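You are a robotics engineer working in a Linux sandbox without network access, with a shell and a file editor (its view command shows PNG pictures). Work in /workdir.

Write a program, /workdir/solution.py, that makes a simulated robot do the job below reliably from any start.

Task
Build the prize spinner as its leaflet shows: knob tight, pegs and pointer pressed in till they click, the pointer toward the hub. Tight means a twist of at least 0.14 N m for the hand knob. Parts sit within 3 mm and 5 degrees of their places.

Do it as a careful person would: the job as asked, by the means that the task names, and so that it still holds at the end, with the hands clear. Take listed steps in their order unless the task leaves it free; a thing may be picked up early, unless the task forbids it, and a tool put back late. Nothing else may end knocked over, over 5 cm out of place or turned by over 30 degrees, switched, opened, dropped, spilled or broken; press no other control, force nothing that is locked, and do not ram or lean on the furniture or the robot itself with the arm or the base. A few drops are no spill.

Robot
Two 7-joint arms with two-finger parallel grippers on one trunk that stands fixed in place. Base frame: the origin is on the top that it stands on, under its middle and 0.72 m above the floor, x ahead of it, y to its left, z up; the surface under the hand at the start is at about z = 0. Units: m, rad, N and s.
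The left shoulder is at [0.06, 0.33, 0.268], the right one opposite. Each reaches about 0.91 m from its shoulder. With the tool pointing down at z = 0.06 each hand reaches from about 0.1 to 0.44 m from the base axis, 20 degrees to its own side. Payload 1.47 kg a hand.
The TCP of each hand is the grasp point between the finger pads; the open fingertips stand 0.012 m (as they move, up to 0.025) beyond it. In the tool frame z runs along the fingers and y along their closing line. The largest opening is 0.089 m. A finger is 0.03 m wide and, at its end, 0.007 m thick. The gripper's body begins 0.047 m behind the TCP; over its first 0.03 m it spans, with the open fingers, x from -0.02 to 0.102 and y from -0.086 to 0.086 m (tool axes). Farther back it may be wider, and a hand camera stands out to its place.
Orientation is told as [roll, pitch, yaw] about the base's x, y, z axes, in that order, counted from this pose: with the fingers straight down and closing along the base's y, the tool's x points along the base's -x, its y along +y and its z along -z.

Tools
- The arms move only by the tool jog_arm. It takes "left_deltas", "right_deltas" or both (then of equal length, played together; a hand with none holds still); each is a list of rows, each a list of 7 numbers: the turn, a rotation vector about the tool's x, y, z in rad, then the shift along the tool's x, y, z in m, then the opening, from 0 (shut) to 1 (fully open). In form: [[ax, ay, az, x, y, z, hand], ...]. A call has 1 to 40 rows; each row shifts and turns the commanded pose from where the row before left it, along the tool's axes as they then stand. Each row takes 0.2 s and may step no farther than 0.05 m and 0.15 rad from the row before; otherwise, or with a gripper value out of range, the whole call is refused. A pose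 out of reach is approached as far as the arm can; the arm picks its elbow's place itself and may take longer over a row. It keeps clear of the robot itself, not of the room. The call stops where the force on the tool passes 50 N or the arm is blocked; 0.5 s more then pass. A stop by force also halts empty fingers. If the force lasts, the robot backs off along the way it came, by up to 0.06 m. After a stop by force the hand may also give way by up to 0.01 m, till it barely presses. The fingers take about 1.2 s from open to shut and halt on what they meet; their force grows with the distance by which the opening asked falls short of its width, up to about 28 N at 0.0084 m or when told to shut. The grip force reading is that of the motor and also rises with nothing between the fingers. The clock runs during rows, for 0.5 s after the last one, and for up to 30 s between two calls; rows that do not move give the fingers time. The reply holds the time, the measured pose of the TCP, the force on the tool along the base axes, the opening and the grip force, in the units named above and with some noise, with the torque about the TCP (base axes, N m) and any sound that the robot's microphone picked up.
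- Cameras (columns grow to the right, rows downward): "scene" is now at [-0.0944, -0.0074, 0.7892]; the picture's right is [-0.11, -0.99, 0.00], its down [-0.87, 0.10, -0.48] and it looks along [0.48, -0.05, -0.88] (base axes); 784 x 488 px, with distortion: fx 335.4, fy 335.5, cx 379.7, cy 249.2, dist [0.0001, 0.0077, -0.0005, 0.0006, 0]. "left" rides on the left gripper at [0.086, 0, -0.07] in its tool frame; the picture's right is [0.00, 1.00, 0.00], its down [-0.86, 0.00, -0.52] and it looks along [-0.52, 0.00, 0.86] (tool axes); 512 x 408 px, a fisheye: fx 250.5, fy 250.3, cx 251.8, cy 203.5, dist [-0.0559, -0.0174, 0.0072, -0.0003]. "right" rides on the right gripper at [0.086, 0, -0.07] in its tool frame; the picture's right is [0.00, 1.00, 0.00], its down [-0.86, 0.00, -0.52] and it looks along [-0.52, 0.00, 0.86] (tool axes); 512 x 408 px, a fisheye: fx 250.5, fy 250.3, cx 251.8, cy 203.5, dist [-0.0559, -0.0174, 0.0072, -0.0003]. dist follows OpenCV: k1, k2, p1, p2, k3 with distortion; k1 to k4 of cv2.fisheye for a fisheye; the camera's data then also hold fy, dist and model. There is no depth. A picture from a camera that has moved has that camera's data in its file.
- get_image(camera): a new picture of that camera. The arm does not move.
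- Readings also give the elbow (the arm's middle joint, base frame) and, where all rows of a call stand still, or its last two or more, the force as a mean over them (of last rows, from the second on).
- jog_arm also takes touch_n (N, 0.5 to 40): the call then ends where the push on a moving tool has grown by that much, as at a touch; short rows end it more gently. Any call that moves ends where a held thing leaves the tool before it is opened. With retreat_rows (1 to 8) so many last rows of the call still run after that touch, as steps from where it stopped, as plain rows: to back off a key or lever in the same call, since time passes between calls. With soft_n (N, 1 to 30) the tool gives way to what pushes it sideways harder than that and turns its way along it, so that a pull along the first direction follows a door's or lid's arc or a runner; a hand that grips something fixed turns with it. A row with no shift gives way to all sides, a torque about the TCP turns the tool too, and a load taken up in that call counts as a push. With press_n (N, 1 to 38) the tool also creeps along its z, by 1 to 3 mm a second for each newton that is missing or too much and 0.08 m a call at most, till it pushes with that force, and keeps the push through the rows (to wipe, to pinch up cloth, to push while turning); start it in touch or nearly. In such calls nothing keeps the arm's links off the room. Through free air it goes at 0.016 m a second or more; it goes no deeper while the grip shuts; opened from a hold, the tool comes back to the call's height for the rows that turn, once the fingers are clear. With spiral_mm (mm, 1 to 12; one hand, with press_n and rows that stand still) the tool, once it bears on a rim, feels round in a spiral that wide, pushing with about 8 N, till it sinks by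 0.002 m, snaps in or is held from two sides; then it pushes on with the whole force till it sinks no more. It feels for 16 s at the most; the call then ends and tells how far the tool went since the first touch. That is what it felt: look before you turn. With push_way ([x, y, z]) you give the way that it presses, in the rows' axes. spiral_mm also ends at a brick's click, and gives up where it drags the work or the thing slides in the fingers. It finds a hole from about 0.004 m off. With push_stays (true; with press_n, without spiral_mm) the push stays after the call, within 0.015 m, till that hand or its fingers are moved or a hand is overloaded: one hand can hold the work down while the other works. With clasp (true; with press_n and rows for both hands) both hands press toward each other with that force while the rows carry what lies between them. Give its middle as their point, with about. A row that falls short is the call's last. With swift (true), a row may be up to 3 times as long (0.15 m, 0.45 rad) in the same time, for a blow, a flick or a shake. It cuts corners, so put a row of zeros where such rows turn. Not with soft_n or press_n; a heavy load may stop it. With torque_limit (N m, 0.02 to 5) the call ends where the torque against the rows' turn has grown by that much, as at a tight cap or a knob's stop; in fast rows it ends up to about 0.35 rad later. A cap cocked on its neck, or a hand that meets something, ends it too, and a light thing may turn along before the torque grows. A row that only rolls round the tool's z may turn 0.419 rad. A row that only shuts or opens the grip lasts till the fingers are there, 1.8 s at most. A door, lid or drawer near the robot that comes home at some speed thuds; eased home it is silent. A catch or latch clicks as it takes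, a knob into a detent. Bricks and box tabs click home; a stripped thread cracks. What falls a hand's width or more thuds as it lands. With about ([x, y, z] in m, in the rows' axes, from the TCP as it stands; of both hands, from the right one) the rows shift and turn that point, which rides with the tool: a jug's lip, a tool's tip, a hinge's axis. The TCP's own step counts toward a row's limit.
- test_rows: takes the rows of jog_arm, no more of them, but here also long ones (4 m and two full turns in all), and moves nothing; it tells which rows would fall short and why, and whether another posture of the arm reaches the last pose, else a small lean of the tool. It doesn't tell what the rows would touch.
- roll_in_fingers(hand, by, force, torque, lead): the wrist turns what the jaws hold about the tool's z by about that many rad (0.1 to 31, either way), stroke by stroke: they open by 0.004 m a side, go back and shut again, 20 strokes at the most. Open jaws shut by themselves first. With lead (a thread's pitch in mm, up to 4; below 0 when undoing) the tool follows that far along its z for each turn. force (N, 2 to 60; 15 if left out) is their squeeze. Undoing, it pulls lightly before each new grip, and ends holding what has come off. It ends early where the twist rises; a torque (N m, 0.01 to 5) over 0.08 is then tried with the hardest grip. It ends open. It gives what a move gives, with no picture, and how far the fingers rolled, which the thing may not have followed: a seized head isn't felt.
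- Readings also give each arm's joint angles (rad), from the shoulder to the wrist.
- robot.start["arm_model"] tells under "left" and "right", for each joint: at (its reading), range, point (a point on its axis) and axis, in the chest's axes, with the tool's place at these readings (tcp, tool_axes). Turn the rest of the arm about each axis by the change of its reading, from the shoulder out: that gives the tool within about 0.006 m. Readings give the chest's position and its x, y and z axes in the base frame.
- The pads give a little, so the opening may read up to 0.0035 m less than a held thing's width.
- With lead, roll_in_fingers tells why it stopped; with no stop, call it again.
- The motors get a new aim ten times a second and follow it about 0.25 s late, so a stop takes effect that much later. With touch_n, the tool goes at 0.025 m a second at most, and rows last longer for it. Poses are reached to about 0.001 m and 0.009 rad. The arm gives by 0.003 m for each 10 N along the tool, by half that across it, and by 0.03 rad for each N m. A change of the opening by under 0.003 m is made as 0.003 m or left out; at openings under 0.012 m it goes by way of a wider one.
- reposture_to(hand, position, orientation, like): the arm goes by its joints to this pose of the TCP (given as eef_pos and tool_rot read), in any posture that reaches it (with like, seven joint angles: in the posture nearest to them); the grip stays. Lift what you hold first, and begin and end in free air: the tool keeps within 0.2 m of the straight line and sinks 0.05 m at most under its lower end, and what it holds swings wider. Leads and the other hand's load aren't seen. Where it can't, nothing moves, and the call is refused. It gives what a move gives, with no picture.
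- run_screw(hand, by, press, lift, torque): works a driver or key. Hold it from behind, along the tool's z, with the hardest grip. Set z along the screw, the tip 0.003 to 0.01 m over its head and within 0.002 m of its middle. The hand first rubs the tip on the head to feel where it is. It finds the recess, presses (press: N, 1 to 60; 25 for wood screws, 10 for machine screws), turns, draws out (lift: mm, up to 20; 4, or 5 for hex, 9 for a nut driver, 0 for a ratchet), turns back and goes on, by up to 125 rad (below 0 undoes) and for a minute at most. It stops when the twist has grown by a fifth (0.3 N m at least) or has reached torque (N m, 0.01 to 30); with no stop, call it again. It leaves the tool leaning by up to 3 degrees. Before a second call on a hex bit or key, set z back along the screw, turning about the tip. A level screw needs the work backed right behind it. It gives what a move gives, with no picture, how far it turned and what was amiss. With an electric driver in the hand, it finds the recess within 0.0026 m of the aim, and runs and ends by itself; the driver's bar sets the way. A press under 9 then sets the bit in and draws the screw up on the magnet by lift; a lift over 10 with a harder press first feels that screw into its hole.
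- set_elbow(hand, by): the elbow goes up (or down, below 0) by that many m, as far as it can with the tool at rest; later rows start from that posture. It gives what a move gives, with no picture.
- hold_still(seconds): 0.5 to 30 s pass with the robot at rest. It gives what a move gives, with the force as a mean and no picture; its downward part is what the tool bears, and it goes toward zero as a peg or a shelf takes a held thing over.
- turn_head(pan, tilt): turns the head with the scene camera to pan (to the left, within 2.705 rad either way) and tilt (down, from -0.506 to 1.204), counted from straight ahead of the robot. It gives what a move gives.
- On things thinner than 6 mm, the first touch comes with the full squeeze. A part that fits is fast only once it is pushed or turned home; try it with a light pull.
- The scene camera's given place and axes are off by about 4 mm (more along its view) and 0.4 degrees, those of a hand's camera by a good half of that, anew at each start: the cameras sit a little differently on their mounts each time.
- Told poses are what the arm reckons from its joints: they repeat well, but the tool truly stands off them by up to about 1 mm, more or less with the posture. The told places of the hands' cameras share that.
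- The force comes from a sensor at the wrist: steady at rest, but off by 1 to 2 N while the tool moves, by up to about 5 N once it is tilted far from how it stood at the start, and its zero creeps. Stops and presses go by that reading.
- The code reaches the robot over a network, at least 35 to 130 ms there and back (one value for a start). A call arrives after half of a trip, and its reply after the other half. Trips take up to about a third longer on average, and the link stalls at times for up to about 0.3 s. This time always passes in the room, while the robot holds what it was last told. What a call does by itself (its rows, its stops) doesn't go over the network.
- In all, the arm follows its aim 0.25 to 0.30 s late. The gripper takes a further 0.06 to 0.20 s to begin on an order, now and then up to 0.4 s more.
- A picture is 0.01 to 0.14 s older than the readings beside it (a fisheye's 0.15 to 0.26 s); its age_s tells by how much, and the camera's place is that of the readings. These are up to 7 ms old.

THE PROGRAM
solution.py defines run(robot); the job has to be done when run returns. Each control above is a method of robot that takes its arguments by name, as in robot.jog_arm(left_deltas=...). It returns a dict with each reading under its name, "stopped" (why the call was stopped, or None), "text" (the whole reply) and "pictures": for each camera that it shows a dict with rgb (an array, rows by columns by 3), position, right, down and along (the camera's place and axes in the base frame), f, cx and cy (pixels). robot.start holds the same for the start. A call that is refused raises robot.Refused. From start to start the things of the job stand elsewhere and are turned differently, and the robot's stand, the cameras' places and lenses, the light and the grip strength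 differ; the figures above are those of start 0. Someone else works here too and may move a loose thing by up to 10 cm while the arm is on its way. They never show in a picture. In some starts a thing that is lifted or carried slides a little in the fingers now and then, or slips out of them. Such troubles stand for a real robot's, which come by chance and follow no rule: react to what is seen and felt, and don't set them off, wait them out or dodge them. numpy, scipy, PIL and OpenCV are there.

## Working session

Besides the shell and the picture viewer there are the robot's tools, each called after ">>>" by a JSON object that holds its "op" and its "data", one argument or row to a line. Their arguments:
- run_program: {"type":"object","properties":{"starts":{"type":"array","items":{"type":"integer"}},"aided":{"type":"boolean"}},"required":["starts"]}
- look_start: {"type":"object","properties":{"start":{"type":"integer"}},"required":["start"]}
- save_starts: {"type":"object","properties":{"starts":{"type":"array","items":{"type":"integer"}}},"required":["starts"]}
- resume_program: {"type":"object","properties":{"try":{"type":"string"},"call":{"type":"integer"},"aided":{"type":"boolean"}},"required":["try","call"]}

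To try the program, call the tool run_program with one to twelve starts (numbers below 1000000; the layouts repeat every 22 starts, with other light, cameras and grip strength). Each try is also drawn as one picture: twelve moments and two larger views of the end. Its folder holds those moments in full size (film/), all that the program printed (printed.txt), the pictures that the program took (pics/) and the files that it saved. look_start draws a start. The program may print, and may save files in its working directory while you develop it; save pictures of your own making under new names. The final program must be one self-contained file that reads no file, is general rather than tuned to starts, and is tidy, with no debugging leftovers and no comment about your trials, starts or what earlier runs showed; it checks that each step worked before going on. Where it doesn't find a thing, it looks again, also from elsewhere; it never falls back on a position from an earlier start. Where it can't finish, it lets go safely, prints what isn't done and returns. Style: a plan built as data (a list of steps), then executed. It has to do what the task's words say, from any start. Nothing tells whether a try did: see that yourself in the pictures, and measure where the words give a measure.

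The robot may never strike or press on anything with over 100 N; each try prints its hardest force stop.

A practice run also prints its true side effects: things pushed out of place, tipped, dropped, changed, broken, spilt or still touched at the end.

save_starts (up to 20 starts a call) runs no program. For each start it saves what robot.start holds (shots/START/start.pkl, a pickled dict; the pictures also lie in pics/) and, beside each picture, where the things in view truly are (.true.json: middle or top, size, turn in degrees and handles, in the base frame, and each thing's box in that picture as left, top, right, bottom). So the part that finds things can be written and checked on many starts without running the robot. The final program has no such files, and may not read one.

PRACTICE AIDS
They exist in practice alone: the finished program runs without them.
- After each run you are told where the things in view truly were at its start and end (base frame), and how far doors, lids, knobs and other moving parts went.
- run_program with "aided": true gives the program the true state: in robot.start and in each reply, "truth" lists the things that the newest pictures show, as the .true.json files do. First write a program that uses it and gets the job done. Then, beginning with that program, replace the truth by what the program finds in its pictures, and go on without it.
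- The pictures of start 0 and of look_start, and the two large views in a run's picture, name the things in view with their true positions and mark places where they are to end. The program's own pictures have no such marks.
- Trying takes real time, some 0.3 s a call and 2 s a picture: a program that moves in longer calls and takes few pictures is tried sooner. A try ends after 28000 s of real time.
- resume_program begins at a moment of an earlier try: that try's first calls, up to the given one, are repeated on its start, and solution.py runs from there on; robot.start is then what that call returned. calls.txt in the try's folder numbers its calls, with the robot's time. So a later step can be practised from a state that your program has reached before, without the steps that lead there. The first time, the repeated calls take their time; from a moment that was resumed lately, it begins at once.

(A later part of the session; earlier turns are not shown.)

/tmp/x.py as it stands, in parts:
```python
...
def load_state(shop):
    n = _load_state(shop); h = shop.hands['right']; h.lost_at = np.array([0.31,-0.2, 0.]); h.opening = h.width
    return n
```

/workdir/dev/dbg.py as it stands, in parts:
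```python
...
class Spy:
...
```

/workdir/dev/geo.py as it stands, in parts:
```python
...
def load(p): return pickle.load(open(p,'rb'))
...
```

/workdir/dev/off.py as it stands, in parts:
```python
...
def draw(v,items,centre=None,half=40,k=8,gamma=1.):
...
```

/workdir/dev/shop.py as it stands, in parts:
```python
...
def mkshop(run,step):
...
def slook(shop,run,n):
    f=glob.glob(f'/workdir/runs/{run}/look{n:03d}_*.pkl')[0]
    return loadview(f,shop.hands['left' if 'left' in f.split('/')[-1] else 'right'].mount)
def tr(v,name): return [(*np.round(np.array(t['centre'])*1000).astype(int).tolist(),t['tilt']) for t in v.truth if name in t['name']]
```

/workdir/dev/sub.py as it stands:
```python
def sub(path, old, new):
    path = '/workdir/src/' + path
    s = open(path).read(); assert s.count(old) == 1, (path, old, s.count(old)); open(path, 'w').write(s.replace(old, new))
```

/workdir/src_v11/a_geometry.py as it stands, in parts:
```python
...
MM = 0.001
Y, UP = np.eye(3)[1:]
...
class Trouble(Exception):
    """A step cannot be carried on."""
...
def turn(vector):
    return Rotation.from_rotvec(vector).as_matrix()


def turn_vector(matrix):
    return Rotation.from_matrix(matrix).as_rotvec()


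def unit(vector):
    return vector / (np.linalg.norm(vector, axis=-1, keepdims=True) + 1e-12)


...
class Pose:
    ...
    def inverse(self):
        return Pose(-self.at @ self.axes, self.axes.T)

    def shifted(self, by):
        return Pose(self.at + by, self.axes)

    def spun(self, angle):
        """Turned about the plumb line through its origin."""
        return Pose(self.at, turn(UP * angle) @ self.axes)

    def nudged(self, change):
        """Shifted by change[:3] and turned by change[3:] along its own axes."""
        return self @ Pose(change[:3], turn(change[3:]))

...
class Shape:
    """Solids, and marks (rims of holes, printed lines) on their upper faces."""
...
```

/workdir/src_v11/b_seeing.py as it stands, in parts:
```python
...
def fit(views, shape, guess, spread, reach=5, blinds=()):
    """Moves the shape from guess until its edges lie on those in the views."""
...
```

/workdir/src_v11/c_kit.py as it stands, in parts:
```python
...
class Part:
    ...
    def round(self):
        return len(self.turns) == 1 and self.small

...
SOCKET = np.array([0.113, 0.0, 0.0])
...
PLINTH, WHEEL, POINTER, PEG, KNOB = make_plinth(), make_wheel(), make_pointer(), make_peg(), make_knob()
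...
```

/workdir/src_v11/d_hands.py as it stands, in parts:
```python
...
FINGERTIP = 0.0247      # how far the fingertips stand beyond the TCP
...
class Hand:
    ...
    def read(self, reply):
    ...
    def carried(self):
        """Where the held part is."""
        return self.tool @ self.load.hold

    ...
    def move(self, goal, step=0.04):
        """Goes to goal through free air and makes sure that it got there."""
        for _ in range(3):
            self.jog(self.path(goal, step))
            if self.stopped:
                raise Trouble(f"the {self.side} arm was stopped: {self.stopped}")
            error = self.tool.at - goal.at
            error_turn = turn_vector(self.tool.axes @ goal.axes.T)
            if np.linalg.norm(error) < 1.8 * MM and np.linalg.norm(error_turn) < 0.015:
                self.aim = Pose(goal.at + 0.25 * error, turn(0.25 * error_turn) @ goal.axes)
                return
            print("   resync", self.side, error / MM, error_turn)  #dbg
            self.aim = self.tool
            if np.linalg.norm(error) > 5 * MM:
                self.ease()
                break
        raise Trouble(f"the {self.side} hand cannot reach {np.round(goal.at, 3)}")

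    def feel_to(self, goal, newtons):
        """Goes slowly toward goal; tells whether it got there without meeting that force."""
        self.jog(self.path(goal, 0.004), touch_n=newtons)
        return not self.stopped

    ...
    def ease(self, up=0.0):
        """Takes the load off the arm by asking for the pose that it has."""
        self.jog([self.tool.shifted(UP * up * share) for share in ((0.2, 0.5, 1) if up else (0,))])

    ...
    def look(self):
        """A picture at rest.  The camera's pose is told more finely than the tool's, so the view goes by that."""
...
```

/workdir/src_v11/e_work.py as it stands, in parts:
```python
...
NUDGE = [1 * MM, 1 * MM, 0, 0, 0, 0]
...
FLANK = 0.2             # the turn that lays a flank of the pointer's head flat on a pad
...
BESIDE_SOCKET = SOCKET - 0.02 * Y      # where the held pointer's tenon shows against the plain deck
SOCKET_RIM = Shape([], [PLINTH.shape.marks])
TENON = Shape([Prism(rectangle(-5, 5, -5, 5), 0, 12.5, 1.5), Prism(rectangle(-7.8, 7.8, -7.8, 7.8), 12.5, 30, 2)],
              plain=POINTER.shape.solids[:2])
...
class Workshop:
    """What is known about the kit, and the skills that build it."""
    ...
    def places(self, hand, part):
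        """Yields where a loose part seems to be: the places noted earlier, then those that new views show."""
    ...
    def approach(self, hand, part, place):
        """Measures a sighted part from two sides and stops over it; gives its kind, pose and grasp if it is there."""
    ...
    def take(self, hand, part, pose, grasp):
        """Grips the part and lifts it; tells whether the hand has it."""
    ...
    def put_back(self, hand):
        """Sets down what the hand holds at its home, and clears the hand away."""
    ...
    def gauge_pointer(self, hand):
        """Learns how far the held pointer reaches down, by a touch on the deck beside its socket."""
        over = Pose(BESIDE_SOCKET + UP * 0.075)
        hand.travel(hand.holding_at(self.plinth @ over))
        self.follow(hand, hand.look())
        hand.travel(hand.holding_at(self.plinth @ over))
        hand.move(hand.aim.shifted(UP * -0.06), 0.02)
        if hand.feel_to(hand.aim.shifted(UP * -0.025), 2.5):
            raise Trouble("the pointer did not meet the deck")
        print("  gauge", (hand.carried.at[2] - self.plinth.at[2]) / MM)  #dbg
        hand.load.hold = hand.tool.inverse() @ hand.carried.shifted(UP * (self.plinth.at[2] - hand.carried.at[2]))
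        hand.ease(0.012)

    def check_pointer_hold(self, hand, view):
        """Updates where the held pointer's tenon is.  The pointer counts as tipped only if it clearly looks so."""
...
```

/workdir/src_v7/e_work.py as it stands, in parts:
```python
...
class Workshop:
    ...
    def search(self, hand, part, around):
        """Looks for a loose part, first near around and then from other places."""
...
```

View /workdir/v/m.png

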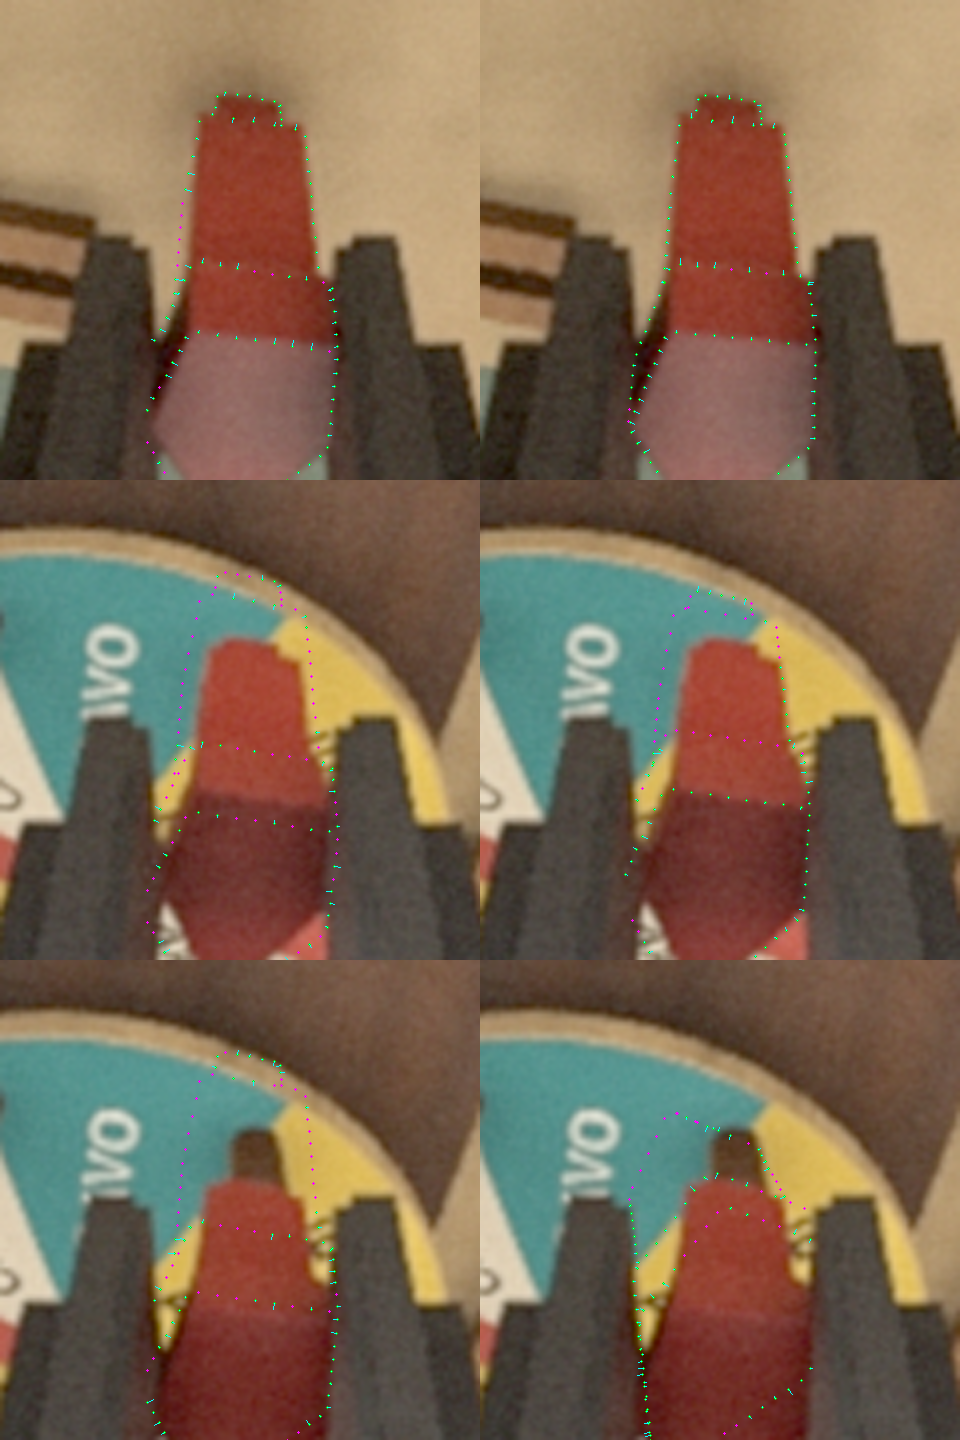

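```bash
cd /workdir; grep -h resync runs/0[5-7]*/printed.txt | cut -c1-120 | head -40; echo; grep -c resync runs/0[5-7]*/printed.txt | grep -v ':0'; echo; grep -h 'hold pointer' runs/0[4-7]*/printed.txt | awk '{print}' | cut -c1-120 | sort -t'[' -k2 -n | sed -n '1,12p;$p'; grep -h ' gauge ' runs/0[4-7]*/printed.txt | awk '{printf "%.1f ", $2}'
```

```text
   resync right [ 0.0873  0.4061 -2.1039] [ 0.0022 -0.0029  0.0007]
   resync right [-0.5513 -0.5832 -2.    ] [ 0.0051 -0.0016  0.0041]
   resync right [-0.7513  0.4737 -1.6   ] [ 0.001  -0.0025 -0.0009]
   resync right [-1.     -0.7    -2.2916] [-0.0029  0.0021 -0.0009]
   resync right [-0.8617  0.1214 -2.143 ] [-0.0021 -0.0013 -0.0039]
   resync right [-0.2489 -0.3326 -2.2433] [0.0021 0.0073 0.0003]
   resync right [-0.461  -0.0101 -2.    ] [-0.0054  0.0034 -0.0036]
   resync left [-1.7135  1.5414 -0.8   ] [-0.0041 -0.0007  0.002 ]
   resync left [ 0.2227 -0.0998 58.2126] [-0.0007 -0.0007  0.0012]
   resync left [-0.232   1.0586 11.5126] [ 0.0011  0.0034 -0.0021]
   resync left [ 1.1     0.6727 -1.3   ] [ 0.     -0.0023 -0.0006]
   resync left [ 0.4105  1.361  -1.4   ] [-0.0072  0.0037 -0.0043]
   resync left [-2.0135  1.0414  1.2   ] [-0.003   0.0019  0.004 ]
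   resync right [-1.6209 -0.933  -3.    ] [-0.003  -0.0001 -0.0038]
   resync left [-0.8047  0.3595  1.7   ] [-0.0012 -0.0041  0.0014]
   resync left [1.4078 0.4869 1.2989] [-0.0013 -0.0043  0.0018]
   resync left [ 0.8865 -0.8586 -1.5   ] [ 0.0038  0.0038 -0.003 ]
   resync left [-1.4    -0.0714  1.2   ] [ 0.0056 -0.0049  0.007 ]
   resync right [-1.3945  0.3742 -1.5   ] [-0.002  -0.0002  0.0016]
   resync left [-1.6 -0.7 -2.1] [ 0.0018 -0.0026  0.0018]
   resync left [ 0.1 -0.7 -1.7] [-0.0018 -0.0008  0.    ]
   resync right [-0.3595 -0.5899 -1.7   ] [ 0.0001 -0.002  -0.0038]
   resync left [ 0.4939 -1.1825 -1.756 ] [-0.0005 -0.002   0.0005]
   resync right [-0.3959 -0.857  -1.6   ] [-0.002  -0.0001 -0.0017]
   resync right [ 0.5814  1.1686 -1.3281] [-0.0046  0.0024  0.0011]
   resync left [ 0.7697 -0.724   1.5923] [0.0039 0.0051 0.0045]
   resync right [-1.5748  0.7818 -1.1   ] [-0.0047 -0.0002  0.0032]
   resync right [-0.4637 -0.4726 -1.8   ] [-0.0052  0.0038 -0.0026]
   resync right [-0.5405 -0.4347 -2.1   ] [0.0018 0.0021 0.0005]
   resync left [-0.7069  0.3125  1.8171] [-0.0018  0.0022 -0.0025]
   resync right [-0.0829 -0.4026  1.9   ] [ 0.0019 -0.007  -0.0003]
   resync left [ 0.0656 -1.0034 -1.9   ] [0.0064 0.0029 0.003 ]
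   resync left [0.9721 0.9238 1.4   ] [0.001  0.0017 0.0017]
   resync left [ 1.4     0.2328 -1.2   ] [ 0.0028  0.0007 -0.001 ]
   resync left [-1.5     0.7244  0.7   ] [-0.0048 -0.0014 -0.0029]
   resync right [ 1.8511 -0.4728 -0.695 ] [-0.0025 -0.0043  0.0033]
   resync right [-1.1727  0.0642  1.6   ] [0.0055 0.0033 0.    ]
   resync right [-0.5603  1.3964 -1.6   ] [-0.0024  0.006   0.0043]
   resync right [ 1.   1.3 -0.8] [0. 0. 0.]
   resync right [ 1.      1.2206 -1.9   ] [-0.0079  0.0015 -0.0091]

runs/050_start17/printed.txt:1
runs/050_start22/printed.txt:1
runs/050_start23/printed.txt:4
runs/050_start25/printed.txt:1
runs/051_start1/printed.txt:2
runs/051_start2/printed.txt:1
runs/051_start4/printed.txt:2
runs/051_start7/printed.txt:1
runs/052_start26/printed.txt:1
runs/052_start27/printed.txt:1
runs/052_start28/printed.txt:2
runs/052_start29/printed.txt:2
runs/052_start30/printed.txt:3
runs/052_start32/printed.txt:2
runs/052_start34/printed.txt:1
runs/052_start36/printed.txt:3
runs/052_start37/printed.txt:1
runs/058_start0/printed.txt:2
runs/058_start2/printed.txt:4
runs/058_start3/printed.txt:11
runs/059_start1/printed.txt:2
runs/060_start2/printed.txt:2
runs/062_start200/printed.txt:2
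runs/062_start201/printed.txt:3
runs/062_start202/printed.txt:5
runs/062_start203/printed.txt:1
runs/062_start204/printed.txt:2
runs/062_start205/printed.txt:3
runs/062_start208/printed.txt:2
runs/062_start209/printed.txt:5
runs/062_start210/printed.txt:1
runs/063_start212/printed.txt:1
runs/063_start213/printed.txt:2
runs/063_start214/printed.txt:4
runs/063_start216/printed.txt:2
runs/063_start217/printed.txt:1
runs/063_start218/printed.txt:1
runs/063_start219/printed.txt:2
runs/063_start220/printed.txt:1
runs/063_start221/printed.txt:2
runs/063_start222/printed.txt:2
runs/063_start223/printed.txt:1
runs/067_start0/printed.txt:2
runs/067_start10/printed.txt:1
runs/067_start11/printed.txt:3
runs/067_start4/printed.txt:1
runs/067_start5/printed.txt:1
runs/067_start6/printed.txt:1
runs/067_start8/printed.txt:1
runs/068_start1/printed.txt:1
runs/068_start10/printed.txt:1
runs/068_start9/printed.txt:1
runs/069_start300/printed.txt:2
runs/069_start301/printed.txt:1
runs/069_start303/printed.txt:2
runs/069_start304/printed.txt:1
runs/069_start305/printed.txt:1
runs/069_start306/printed.txt:1
runs/069_start307/printed.txt:1
runs/069_start309/printed.txt:1
runs/069_start310/printed.txt:2
runs/069_start311/printed.txt:1
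runs/070_start1/printed.txt:1
runs/070_start2/printed.txt:9
runs/070_start3/printed.txt:6
runs/070_start4/printed.txt:1
runs/071_start2/printed.txt:1
runs/071_start5/printed.txt:4
runs/074_start1012/printed.txt:2
runs/074_start1013/printed.txt:5
runs/074_start1016/printed.txt:2
runs/074_start1018/printed.txt:2
runs/074_start1019/printed.txt:2
runs/074_start1020/printed.txt:1
runs/074_start1023/printed.txt:1

   hold pointer [-4.6617 -0.436   0.1537] [-0.2523  4.2269 -4.2635] sup 0.79 tenon [-0.4843 -0.0579  0.0366] 0.71
   hold pointer [-4.3433 -0.6021  0.1429] [-0.4484  3.3433 -1.4684] sup 0.75 tenon [-0.2174 -0.0794  0.0135] 0.69
   hold pointer [-4.3047 -1.0318  0.1494] [-0.3177  1.0996  2.1185] sup 0.75 tenon [-0.067  -0.2586  0.003 ] 0.66
   hold pointer [-3.204  -0.314   0.0523] [-0.0824  2.5347  1.1596] sup 0.79 tenon [ 0.1291  0.0146 -0.0058] 0.77
   hold pointer [-2.0113  0.8167  0.0024] [-0.      0.      1.3787] sup 0.65 105 tw -2.01
   hold pointer [-1.4334 -0.2392 -0.0904] [ 0.4177 -0.1619  2.9724] sup 0.78 tenon [-0.4668 -0.2017 -0.0029] 0.69
   hold pointer [-0.7988 -0.0244  0.0001] [ 0.0346  0.3848 -0.4501] sup 0.79 tenon [-0.4579 -0.1548  0.0029] 0.61
   hold pointer [-0.7605 -0.401  -0.0001] [-0.0461  0.0187  3.2312] sup 0.67 0.66
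   hold pointer [-0.7336  0.2956 -0.0007] [ 0.0286 -0.0279 -0.9158] sup 0.67 105 tw -0.77
   hold pointer [-0.7127  0.0014  0.0011] [0. 0. 0.] sup 0.77 124 tw -0.71
   hold pointer [-0.6642 -0.1712 -0.0004] [-0.1504  0.2617  0.0221] sup 0.80 tenon [ 1.1676  0.2014 -0.0128] 0.56
   hold pointer [-0.6027  0.0132  1.2247] [0. 0. 0.] sup 0.53 122 tw 0.11
   hold pointer [5.5557 0.4805 0.2391] [ 1.2115 -4.6524  3.7238] sup 0.75 tenon [0.2659 0.0756 0.0231] 0.52
0.0 1.7 -0.2 -0.2 -0.1 -0.1 0.1 -0.2 -0.5 0.2 -0.8 0.1 -0.5 -0.4 -0.2 -0.3 0.1 -0.1 -0.6 -0.9 0.2 -0.9 -0.3 -0.3 -0.2 -0.1 0.1 0.3 -0.3 -0.1 -0.0 -0.2 -0.2 -0.1 -0.5 -0.2 -0.4 -0.1 0.0 -0.8 -0.1 -0.4 -0.1 -0.1 -0.5 -0.1 -0.1 -0.0 -0.9 -0.1 -0.3 -0.1 0.1 -0.4 0.1 -2.5 0.2 0.2 
```

```bash
cd /workdir; cat > solution.py <<'EOF'
import numpy as np
def run(robot):
    def show(tag, r):
        print(tag, r['right_eef_pos'], r['right_ft_force'], r['stopped'], [l[:200] for l in r['text'].split('\n') if not l.startswith(('t:', 'left', 'right', 'chest', 'head'))])
    show('start', robot.start)
    print([t for t in robot.start.get('truth', []) if 'pointer' in t['name']])
    r = robot.get_image(camera='right'); print([t for t in r.get('truth', []) if 'pointer' in t['name']])
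    # out of reach: upward
    show('up', robot.jog_arm(right_deltas=[[0,0,0,0,0,-.04,0]]*25))
    show('back', robot.jog_arm(right_deltas=[[0,0,0,0,0,.04,0]]*2))
    show('back', robot.jog_arm(right_deltas=[[0,0,0,0,0,.04,0]]*2))
    print("\n"*3000)
EOF
```

```text
(no output)
```

>>> {"op": "resume_program", "data": {
  "try": "075_start1025",
  "call": 727,
  "aided": true
}}

```text
start 1025: the program ran to its end; ended at 1224 s after 4 calls; force stops 0; side effects: spinner pointer is still touched; picture: runs/078_start1025/film.png
truly, at the start (base frame, m): spinner plinth middle [0.318, -0.079, 0.055], turned -91.0 degrees; axle collar middle [0.249, 0.327, 0.019], turned -91.0 degrees; thrust bearing middle [0.248, 0.252, 0.017], turned -91.0 degrees; thick washer middle [0.379, -0.398, 0.022], turned -91.0 degrees; painted wheel middle [0.421, 0.273, 0.026], turned -91.0 degrees; wheel peg middle [0.236, -0.223, 0.029], turned -1.0 degrees; wheel peg middle [0.236, -0.281, 0.029], turned -1.0 degrees; wheel peg middle [0.235, -0.339, 0.029], turned -1.0 degrees; wheel peg middle [0.234, -0.397, 0.029], turned -1.0 degrees; wheel peg middle [0.296, -0.223, 0.029], turned -1.0 degrees; wheel peg middle [0.296, -0.281, 0.029], turned -1.0 degrees; wheel peg middle [0.295, -0.339, 0.029], turned -1.0 degrees; wheel peg middle [0.294, -0.397, 0.029], turned -1.0 degrees; hand knob middle [0.38, -0.32, 0.023], turned -1.0 degrees; wheel pointer middle [0.38, -0.24, 0.046], turned -91.0 degrees; spinner board middle [0.359, -0.029, 0.013], turned -91.0 degrees
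truly, at the end (base frame, m): spinner plinth middle [0.318, -0.079, 0.055], turned -91.0 degrees; axle collar middle [0.293, -0.079, 0.043], turned -95.0 degrees; thrust bearing middle [0.293, -0.079, 0.054], turned -95.0 degrees; thick washer middle [0.294, -0.079, 0.088], turned -147.0 degrees; painted wheel middle [0.294, -0.078, 0.072], turned -90.0 degrees; wheel peg middle [0.368, -0.048, 0.076], turned 128.0 degrees; wheel peg middle [0.22, -0.047, 0.075], turned -68.0 degrees; wheel peg middle [0.219, -0.109, 0.076], turned -19.0 degrees; wheel peg middle [0.368, -0.11, 0.076], turned 142.0 degrees; wheel peg middle [0.325, -0.004, 0.076], turned -167.0 degrees; wheel peg middle [0.263, -0.152, 0.075], turned 22.0 degrees; wheel peg middle [0.324, -0.153, 0.075], turned 76.0 degrees; wheel peg middle [0.263, -0.004, 0.076], turned -82.0 degrees; hand knob middle [0.293, -0.079, 0.102], turned 93.0 degrees; wheel pointer middle [0.385, -0.104, 0.364], turned -90.0 degrees; leaflet middle [0.632, 0.17, 0.133], turned -90.0 degrees
```

```bash
cd /workdir; cp final_v11.py solution.py; grep -v '^\s*$' runs/078_start1025/printed.txt | cut -c1-500; grep -h -B3 -A6 'resync.*58.21\|resync.*11.51' runs/05*/printed.txt | cut -c1-200; grep -h resync runs/0[5-7]*/printed.txt | python3 -c "
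import sys,re,numpy as np
for l in sys.stdin:
    v=np.array(re.search(r'\[(.*?)\]',l).group(1).split(),float)
    if np.linalg.norm(v)>3.2: print(l.strip())"
```

```text
start [0.4065, -0.1013, 0.183] [0.1, 0.0, -0.1] None ['taken']
[{'name': 'wheel pointer', 'centre': [0.387, -0.103, 0.132], 'size': [0.022, 0.037, 0.064], 'yaw': -90.0, 'tilt': 9, 'foot_top_z': [0.097, 0.167]}]
[{'name': 'wheel pointer', 'centre': [0.387, -0.103, 0.132], 'size': [0.022, 0.037, 0.064], 'yaw': -90.0, 'tilt': 9, 'foot_top_z': [0.097, 0.167]}]
up [0.4047, -0.1003, 0.5752] [0.1, 0.5, 0.0] None []
back [0.4053, -0.1004, 0.4951] [0.1, -0.1, 0.2] None []
back [0.4058, -0.1005, 0.416] [-0.2, 0.3, -0.3] None []
    found bearing [(226.0, 259.8, 12.0, 0.71)]
   grasp: 36 free 2
   ~ 63 jog_arm ['left hand out of reach, approached as far as the arm can: row 2 (row 2: joint 2, 4 at its end (1 is at the shoulder); short by 0.012 m and 0.0 rad)']
   resync left [ 0.2227 -0.0998 58.2126] [-0.0007 -0.0007  0.0012]
bearing the left hand cannot reach [0.223 0.263 0.067]
   T look 21 [341.0, -258.0, 200.0] []
    found washer [(355.1, -394.3, 20.0, 0.88)]
   T look 22 [364.0, -366.0, 180.0] []
    found washer [(356.9, -394.4, 20.0, 0.98)]
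   grasp: 40 free 2
--
    found bearing [(249.6, 237.9, 12.0, 0.87)]
   grasp: 36 free 2
   ~ 53 jog_arm ['left hand out of reach, approached as far as the arm can: row 4 (row 4: joint 2, 4 at its end (1 is at the shoulder); short by 0.012 m and 0.0 rad)']
   resync left [-0.232   1.0586 11.5126] [ 0.0011  0.0034 -0.0021]
bearing the left hand cannot reach [0.247 0.241 0.067]
   T look 18 [340.0, -258.0, 200.0] []
    found washer [(389.8, -413.1, 12.0, 0.96)]
   T look 19 [400.0, -386.0, 180.0] []
    found washer [(385.8, -410.4, 20.0, 0.92)]
   grasp: 40 free 2
resync left [ 0.2227 -0.0998 58.2126] [-0.0007 -0.0007  0.0012]
resync left [-0.232   1.0586 11.5126] [ 0.0011  0.0034 -0.0021]
resync right [-1.6209 -0.933  -3.    ] [-0.003  -0.0001 -0.0038]
resync right [-1.5131  0.1564 -3.4   ] [0.0016 0.0082 0.0025]
resync right [ 8.2139  4.4374 16.5793] [ 0.02   -0.0356  0.0028]
resync right [-1.7244 -0.8987 -2.8   ] [-0.0038 -0.0033 -0.0001]
resync right [1.847  2.7265 5.9644] [0.0069 0.0023 0.0076]
resync right [-2.6 -2.  -6.1] [-0.0038 -0.0042 -0.005 ]
resync right [-1.4726 -1.6418 -2.8231] [ 0.0073  0.0029 -0.0014]
resync left [ 1.6  0.4 -3.7] [-0.0019 -0.0006  0.0004]
resync left [-0.0074  1.5961  8.4258] [ 0.      0.002  -0.0003]
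resync left [ 0.6134  2.3707 10.    ] [-0.005   0.004  -0.0023]
resync left [-0.0835  2.437  24.1   ] [-0.007   0.002  -0.0063]
resync left [-0.3208  0.9662 17.6   ] [-0.004   0.003   0.0017]
resync left [ 6.1    40.6349  4.    ] [ 0.001 -0.    -0.114]
resync left [ 1.1    63.8201 -6.2   ] [-0.0029 -0.0007  0.5481]
resync left [ 2.3    50.0147 -4.7   ] [0.0038 0.0024 0.2604]
resync left [ 7.6    47.7599  3.9   ] [ 0.0021  0.0019 -0.1286]
resync left [ 3.     45.2319 -4.9   ] [-0.0021  0.0019  0.1079]
```

```bash
cd /workdir; cat > /tmp/ed.py <<'EOF'
exec(open('/workdir/dev/sub.py').read())
sub('d_hands.py', '''            print("   resync", self.side, error / MM, error_turn)  #dbg
            self.aim = self.tool
            if np.linalg.norm(error) > 5 * MM:
                self.ease()
                break
''', '''            print("   resync", self.side, error / MM, error_turn, self.force)  #dbg
            if self.force @ unit(error) > 5:
                self.ease()
                raise Trouble(f"the {self.side} hand met something")
            self.aim = self.tool
''')
sub('e_work.py', '''SOCKET_RIM = Shape(''', '''DECK_CORNER = SOCKET - 0.06 * Y        # where it is well clear of the wheel
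SOCKET_RIM = Shape(''')
sub('e_work.py', '''        """Learns how far the held pointer reaches down, by a touch on the deck beside its socket."""
        over = Pose(BESIDE_SOCKET + UP * 0.075)
''', '''        """Learns how the held pointer hangs in the fingers, by a touch on the deck's corner and a look."""
        over = Pose(DECK_CORNER + UP * 0.075)
''')
sub('e_work.py', '''        hand.move(hand.aim.shifted(UP * -0.06), 0.02)
        if hand.feel_to(hand.aim.shifted(UP * -0.025), 2.5):''', '''        hand.move(hand.aim.shifted(UP * -0.05), 0.02)
        if hand.feel_to(hand.aim.shifted(UP * -0.035), 2.5):''')
sub('e_work.py', '''        hand.load.hold = hand.tool.inverse() @ hand.carried.shifted(UP * (self.plinth.at[2] - hand.carried.at[2]))
        hand.ease(0.012)
''', '''        hand.load.hold = hand.tool.inverse() @ hand.carried.shifted(UP * (self.plinth.at[2] - hand.carried.at[2]))
        hand.ease(0.025)
        self.check_pointer_hold(hand, hand.look())
''')
EOF
python3 /tmp/ed.py
cat > dev/e_skew.py <<'EOF'

import random
def skewed_pick(shop, hand, dx, dz, pitch):
    """picks the pointer with a skewed grip; gives the true hold and leaves the nominal one in the hand"""
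    place = next(shop.places(hand, POINTER))
    kind, pose, grasp = shop.approach(hand, POINTER, place)
    tip = grasp @ Pose(UP * (FINGERTIP - 0.011))
    skew = (tip.shifted(UP * dz * MM) @ Pose(np.array([dx * MM, 0, 0]), turn(Y * pitch))) @ Pose(UP * -(FINGERTIP - 0.011))
    hand.move(skew.shifted(UP * 0.04))
    assert shop.take(hand, kind, pose, skew)
    true = hand.load.hold
    hand.load.hold = grasp.inverse() @ skew @ true
    shop.sighted[POINTER] = [pose.at]
    return true
def _run(robot):
    robot = Spy(robot); shop = Workshop(robot); load_state(shop); hand = shop.hands['right']
    log = []
    def grab(self, hand, view):
        log.append((robot.n - 1, (hand.load.hold.at, hand.load.hold.axes), (true.at, true.axes), (view.tool.at, view.tool.axes), case))
        pickle.dump(log, open('skew.pkl', 'wb'))
    Workshop.check_pointer_hold = grab
    for case in CASES:
        print("== case", case)
        true = skewed_pick(shop, hand, *case)
        shop.gauge_pointer(hand)
        hand.load.hold = true
        shop.put_back(hand)
CASES = [(0, 0, 0), (-8, 10, .15), (8, 10, -.15), (8, 8, .15), (-8, 6, -.15), (0, 5, .3), (0, 3, -.3), (5, 0, 0), (-6, 9, 0), (3, 4, .08), (-3, 7, .22), (4, 9, -.24)]
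EOF
sh dev/build.sh runs/077_start1025/state25.txt 99 dev/e_skew.py
```

```text
call 599
2079 solution.py
```

>>> {"op": "resume_program", "data": {
  "try": "077_start1025",
  "call": 599,
  "aided": true
}}

```text
start 1025: the program ran to its end; ended at 1123 s after 97 calls; force stops 0; side effects: spinner pointer is still touched; picture: runs/079_start1025/film.png
truly, at the start (base frame, m): spinner plinth middle [0.318, -0.079, 0.055], turned -91.0 degrees; axle collar middle [0.249, 0.327, 0.019], turned -91.0 degrees; thrust bearing middle [0.248, 0.252, 0.017], turned -91.0 degrees; thick washer middle [0.379, -0.398, 0.022], turned -91.0 degrees; painted wheel middle [0.421, 0.273, 0.026], turned -91.0 degrees; wheel peg middle [0.236, -0.223, 0.029], turned -1.0 degrees; wheel peg middle [0.236, -0.281, 0.029], turned -1.0 degrees; wheel peg middle [0.235, -0.339, 0.029], turned -1.0 degrees; wheel peg middle [0.234, -0.397, 0.029], turned -1.0 degrees; wheel peg middle [0.296, -0.223, 0.029], turned -1.0 degrees; wheel peg middle [0.296, -0.281, 0.029], turned -1.0 degrees; wheel peg middle [0.295, -0.339, 0.029], turned -1.0 degrees; wheel peg middle [0.294, -0.397, 0.029], turned -1.0 degrees; hand knob middle [0.38, -0.32, 0.023], turned -1.0 degrees; wheel pointer middle [0.38, -0.24, 0.046], turned -91.0 degrees; spinner board middle [0.359, -0.029, 0.013], turned -91.0 degrees
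truly, at the end (base frame, m): spinner plinth middle [0.318, -0.078, 0.055], turned -91.0 degrees; axle collar middle [0.293, -0.078, 0.043], turned 147.0 degrees; thrust bearing middle [0.292, -0.078, 0.054], turned -91.0 degrees; thick washer middle [0.293, -0.078, 0.088], turned -145.0 degrees; painted wheel middle [0.293, -0.078, 0.072], turned -91.0 degrees; wheel peg middle [0.263, -0.003, 0.075], turned -138.0 degrees; wheel peg middle [0.218, -0.107, 0.076], turned -27.0 degrees; wheel peg middle [0.261, -0.151, 0.075], turned 30.0 degrees; wheel peg middle [0.367, -0.109, 0.075], turned 142.0 degrees; wheel peg middle [0.325, -0.004, 0.075], turned -175.0 degrees; wheel peg middle [0.323, -0.152, 0.076], turned 67.0 degrees; wheel peg middle [0.368, -0.048, 0.075], turned 162.0 degrees; wheel peg middle [0.219, -0.046, 0.075], turned -39.0 degrees; hand knob middle [0.293, -0.078, 0.102], turned 93.0 degrees; wheel pointer middle [0.381, -0.241, 0.058], turned -83.0 degrees; spinner board middle [0.359, -0.029, 0.013], turned -91.0 degrees
```

```bash
cd /workdir; grep -v '^\s*$' runs/079_start1025/printed.txt | grep -v 'found\|grasp:\|  tap' | cut -c1-200 | tail -60
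```

```text
== case (0, 0, 0)
   T look 0 [341.0, -259.0, 200.0] []
   T look 1 [380.0, -210.0, 181.0] []
   T look 2 [386.0, -240.0, 123.0] []
   foot [ 385.6955 -240.1996   13.1438]
  gripped 0.0218 [-0.7527 -0.2908  0.1   ]
   T look 3 [386.0, -240.0, 85.0] [('pointer', 380, -240, 46, 1)]
   centred by 0.12798043665007697
   T look 4 [404.0, -141.0, 182.0] [('pointer', 398, -141, 143, 1)]
   follow [292.251  -78.744   59.1507] yaw -0.90 tilt 0.09 sup 0.92 72
  gauge -0.28769724446740114
   T look 5 [404.0, -142.0, 132.0] [('pointer', 398, -142, 93, 1)]
   put back [-0.1768 -0.3727 -0.0885] stopped in row 2 (right hand): the force on the tool changed by as much as was asked; the commanded pose now lies on the row's line, as far along as the tool got
== case (-8, 10, 0.15)
   T look 6 [380.0, -211.0, 180.0] []
   T look 7 [387.0, -241.0, 122.0] []
   foot [ 386.0442 -240.5163   12.8364]
  gripped 0.0218 [0.1884 0.1317 0.5538]
   T look 8 [377.0, -243.0, 96.0] [('pointer', 380, -241, 46, 0)]
   centred by 0.7254970318458231
   T look 9 [404.0, -142.0, 183.0] [('pointer', 399, -141, 134, 8)]
   follow [292.8786 -78.9897  59.1373] yaw -0.30 tilt 0.01 sup 0.93 73
  gauge 9.800334908283672
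   T look 10 [405.0, -141.0, 142.0] [('pointer', 400, -141, 94, 6)]
   put back [ 0.8328  1.115  -0.5258] stopped in row 2 (right hand): the force on the tool changed by as much as was asked; the commanded pose now lies on the row's line, as far along as the tool got
== case (8, 10, -0.15)
   T look 11 [381.0, -211.0, 179.0] []
   T look 12 [386.0, -241.0, 122.0] []
   foot [ 385.8998 -240.2457   13.22  ]
  gripped 0.0218 [-0.0295  0.0659  0.8538]
   T look 13 [396.0, -237.0, 96.0] [('pointer', 380, -241, 46, 0)]
   centred by 0.4158178241493449
   T look 14 [404.0, -142.0, 183.0] [('pointer', 397, -142, 130, 12)]
   follow [292.4218 -78.7067  59.1449] yaw -0.86 tilt 0.07 sup 0.93 74
  gauge 11.511998760835105
   T look 15 [404.0, -141.0, 145.0] [('pointer', 397, -142, 92, 11)]
   resync right [ 0.3848 -0.1466  2.4381] [-0.0041  0.0016 -0.0011] [-1.4  0.5  6. ]
Traceback (most recent call last):
  File "solution.py", line 2046, in run
    try: _run(robot)
         ~~~~^^^^^^^
  File "solution.py", line 2078, in _run
    shop.put_back(hand)
    ~~~~~~~~~~~~~^^^^^^
  File "solution.py", line 1461, in put_back
    hand.tap_in(home.shifted(UP * (RACK_TOP - RACK)), 3 * MM)
    ~~~~~~~~~~~^^^^^^^^^^^^^^^^^^^^^^^^^^^^^^^^^^^^^^^^^^^^^^
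  File "solution.py", line 938, in tap_in
    self.move(self.holding_at(mouth.shifted(UP * 2 * MM)), 0.01)
    ~~~~~~~~~^^^^^^^^^^^^^^^^^^^^^^^^^^^^^^^^^^^^^^^^^^^^^^^^^^^
  File "solution.py", line 894, in move
    raise Trouble(f"the {self.side} hand met something")
<run_path>.Trouble: the right hand met something
```

```bash
cd /workdir; cat > dev/t_skew.py <<'EOF'
exec(open('/workdir/dev/shop.py').read())
import time
shop=mkshop('077_start1025',25); hand=shop.hands['right']
ims=[]
for run in sys.argv[1:]:
  for n,hold,true,tool,case in pickle.load(open(f'/workdir/runs/{run}/skew.pkl','rb')):
    v=slook(shop,run,n); v.tool=Pose(*tool); hold,true=Pose(*hold),Pose(*true)
    head=v.tool@hold@Pose(POINTER.eye)
    print('case',case,tr(v,'pointer'))
    t=time.time(); res=[]
    for angle in (0,-FLANK,FLANK):
      for pitch in np.arange(-.3,.31,.1):
        for shift in (-8,-4,0,4,8):
          g=head.spun(angle).nudged(np.r_[shift*MM,0,0,Y*pitch])@Pose(-POINTER.eye)
          s=fit([v],POINTER.shape,g,[3*MM,1*MM,0.5*MM,.01,.04,.05],5); res.append((s.support,angle,pitch,shift,s))
    res.sort(key=lambda r:-r[0]); print(' time',time.time()-t)
    for r in res[:4]+res[10:40:10]:
        p=r[4].pose; ch=(v.tool@true).inverse()@p; tn=fit([v],TENON,p,NUDGE,3)
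        print('  %.2f'%r[0],r[1],round(r[2],1),r[3],'tenon',ch.at/MM,'head',(ch.place(POINTER.eye)-POINTER.eye)/MM,np.degrees(turn_vector(ch.axes)),r[4].count,'tilt %.1f'%np.degrees(p.tilt),'ten %.2f'%tn.support,(tn.pose.at-p.at)/MM)
    ims.append(np.vstack([draw(v,[(POINTER.shape,p)],(v.tool@hold).place(POINTER.middle),60,3,.6) for p in (v.tool@hold,res[0][4].pose)]))
cv2.imwrite('/workdir/v/m.png',np.hstack(ims)[...,::-1])
EOF
python3 dev/t_skew.py 079_start1025
```

```text
case (0, 0, 0) [(398, -142, 93, 1)]
 time 1.3706355094909668
  0.78 0.2 0.0 0 tenon [ 0.18 -0.37 -0.79] head [-0.78 -0.95 -0.8 ] [ 0.5  -0.88  3.05] 119 tilt 1.2 ten 0.72 [-0.05  0.09  0.  ]
  0.76 0 0.0 0 tenon [ 0.11 -0.39 -0.6 ] head [-0.69 -0.86 -0.61] [ 0.41 -0.72  2.6 ] 118 tilt 1.0 ten 0.72 [-0.01  0.09  0.  ]
  0.75 0.2 0.1 4 tenon [-0.11 -0.65  1.37] head [4.3  0.44 1.2 ] [-0.79  4.    5.35] 117 tilt 4.0 ten 0.87 [ 0.05  0.02 -0.  ]
  0.69 0.2 -0.1 0 tenon [ 4.68  0.55 -0.1 ] head [-0.08 -1.   -0.3 ] [ 1.18 -4.33  5.47] 117 tilt 4.6 ten 0.60 [-0.05  0.2   0.  ]
  0.60 0 -0.1 -4 tenon [ 1.53 -0.21  0.81] head [-1.58 -0.65  0.73] [ 0.35 -2.8   1.56] 113 tilt 2.9 ten 0.69 [-0.01  0.08  0.  ]
  0.53 0 0.2 4 tenon [-7.69 -0.86  0.8 ] head [ 4.05  0.28 -0.3 ] [-0.61 10.61  4.58] 106 tilt 10.5 ten 0.43 [-0.28  0.03  0.05]
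  0.50 0.2 -0.2 -4 tenon [6.79 0.19 1.03] head [-3.22 -0.81  0.24] [ 0.33 -9.05  7.16] 123 tilt 9.1 ten 0.61 [-0.2  -0.11 -0.03]
case (-8, 10, 0.15) [(400, -141, 94, 6)]
 time 1.3806688785552979
  0.82 0 0.1 4 tenon [2.31 0.05 0.48] head [-3.04 -1.75  0.23] [ 1.55 -4.82  1.59] 102 tilt 3.6 ten 0.66 [ 0.23  0.12 -0.01]
  0.80 0 0.1 8 tenon [ 0.06 -0.27  0.57] head [-2.06 -1.7   0.52] [ 1.27 -1.91  1.08] 99 tilt 6.5 ten 0.68 [-0.02  0.03  0.  ]
  0.78 0 0.2 4 tenon [ 0.01 -0.36  0.12] head [-3.05 -1.76  0.03] [ 1.24 -2.75  0.29] 99 tilt 5.7 ten 0.71 [-0.06  0.03  0.01]
  0.78 0.2 0.0 4 tenon [3.11 0.07 0.32] head [-3.17 -1.6  -0.01] [ 1.38 -5.66  2.38] 110 tilt 2.8 ten 0.63 [-0.3   0.07  0.01]
  0.63 -0.2 0.2 8 tenon [-0.1   0.04  1.31] head [-0.42 -1.93  1.28] [ 1.77 -0.27 -0.8 ] 100 tilt 8.1 ten 0.72 [ 0.   -0.09 -0.  ]
  0.52 0 0.0 8 tenon [ 7.67 -0.06  2.81] head [-0.93 -1.63  2.21] [ 1.49 -7.71 -1.02] 107 tilt 0.7 ten 0.45 [ 0.04  0.15 -0.  ]
  0.50 0 0.1 -8 tenon [-12.5   -0.57  -1.36] head [-15.83  -1.61  -1.46] [ 0.95 -2.97 -0.88] 101 tilt 5.5 ten 0.45 [ 0.38 -0.11 -0.03]
case (8, 10, -0.15) [(397, -142, 92, 11)]
 time 1.3707046508789062
  0.74 0.2 -0.3 -8 tenon [ 5.2  -0.25 -0.86] head [-0.46 -1.06 -1.11] [ 0.61 -5.1   2.45] 122 tilt 13.8 ten 0.51 [-0.49 -0.15 -0.12]
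  0.69 0.2 -0.2 -8 tenon [ 2.46 -0.79 -0.5 ] head [-0.36 -1.03 -0.57] [ 0.16 -2.53  2.64] 122 tilt 11.2 ten 0.64 [0.13 0.01 0.03]
  0.68 0 -0.2 -8 tenon [ 2.49 -0.95 -0.25] head [-0.04 -0.02 -0.3 ] [-0.82 -2.27 -0.98] 113 tilt 10.8 ten 0.74 [0.07 0.03 0.01]
  0.67 0 -0.1 -4 tenon [ 2.01 -0.97 -0.04] head [ 5.4   0.77 -0.16] [-1.49  3.07  2.43] 112 tilt 5.4 ten 0.78 [0.   0.11 0.  ]
  0.60 0.2 -0.3 -4 tenon [10.36  0.3   0.22] head [ 1.48 -0.84 -0.41] [ 0.44 -8.03  8.34] 122 tilt 16.7 ten 0.52 [ 0.12 -0.08  0.03]
  0.53 0.2 0.3 0 tenon [-18.95  -2.85   4.56] head [ 6.79  0.37 -0.93] [-1.12 23.91  8.78] 110 tilt 15.3 ten 0.35 [-0.06  0.39  0.01]
  0.49 -0.2 0.1 4 tenon [-3.97  0.22 -1.14] head [ 9.99  0.81 -2.68] [ -2.24  12.45 -15.51] 105 tilt 4.3 ten 0.39 [-0.02 -0.27 -0.01]
```

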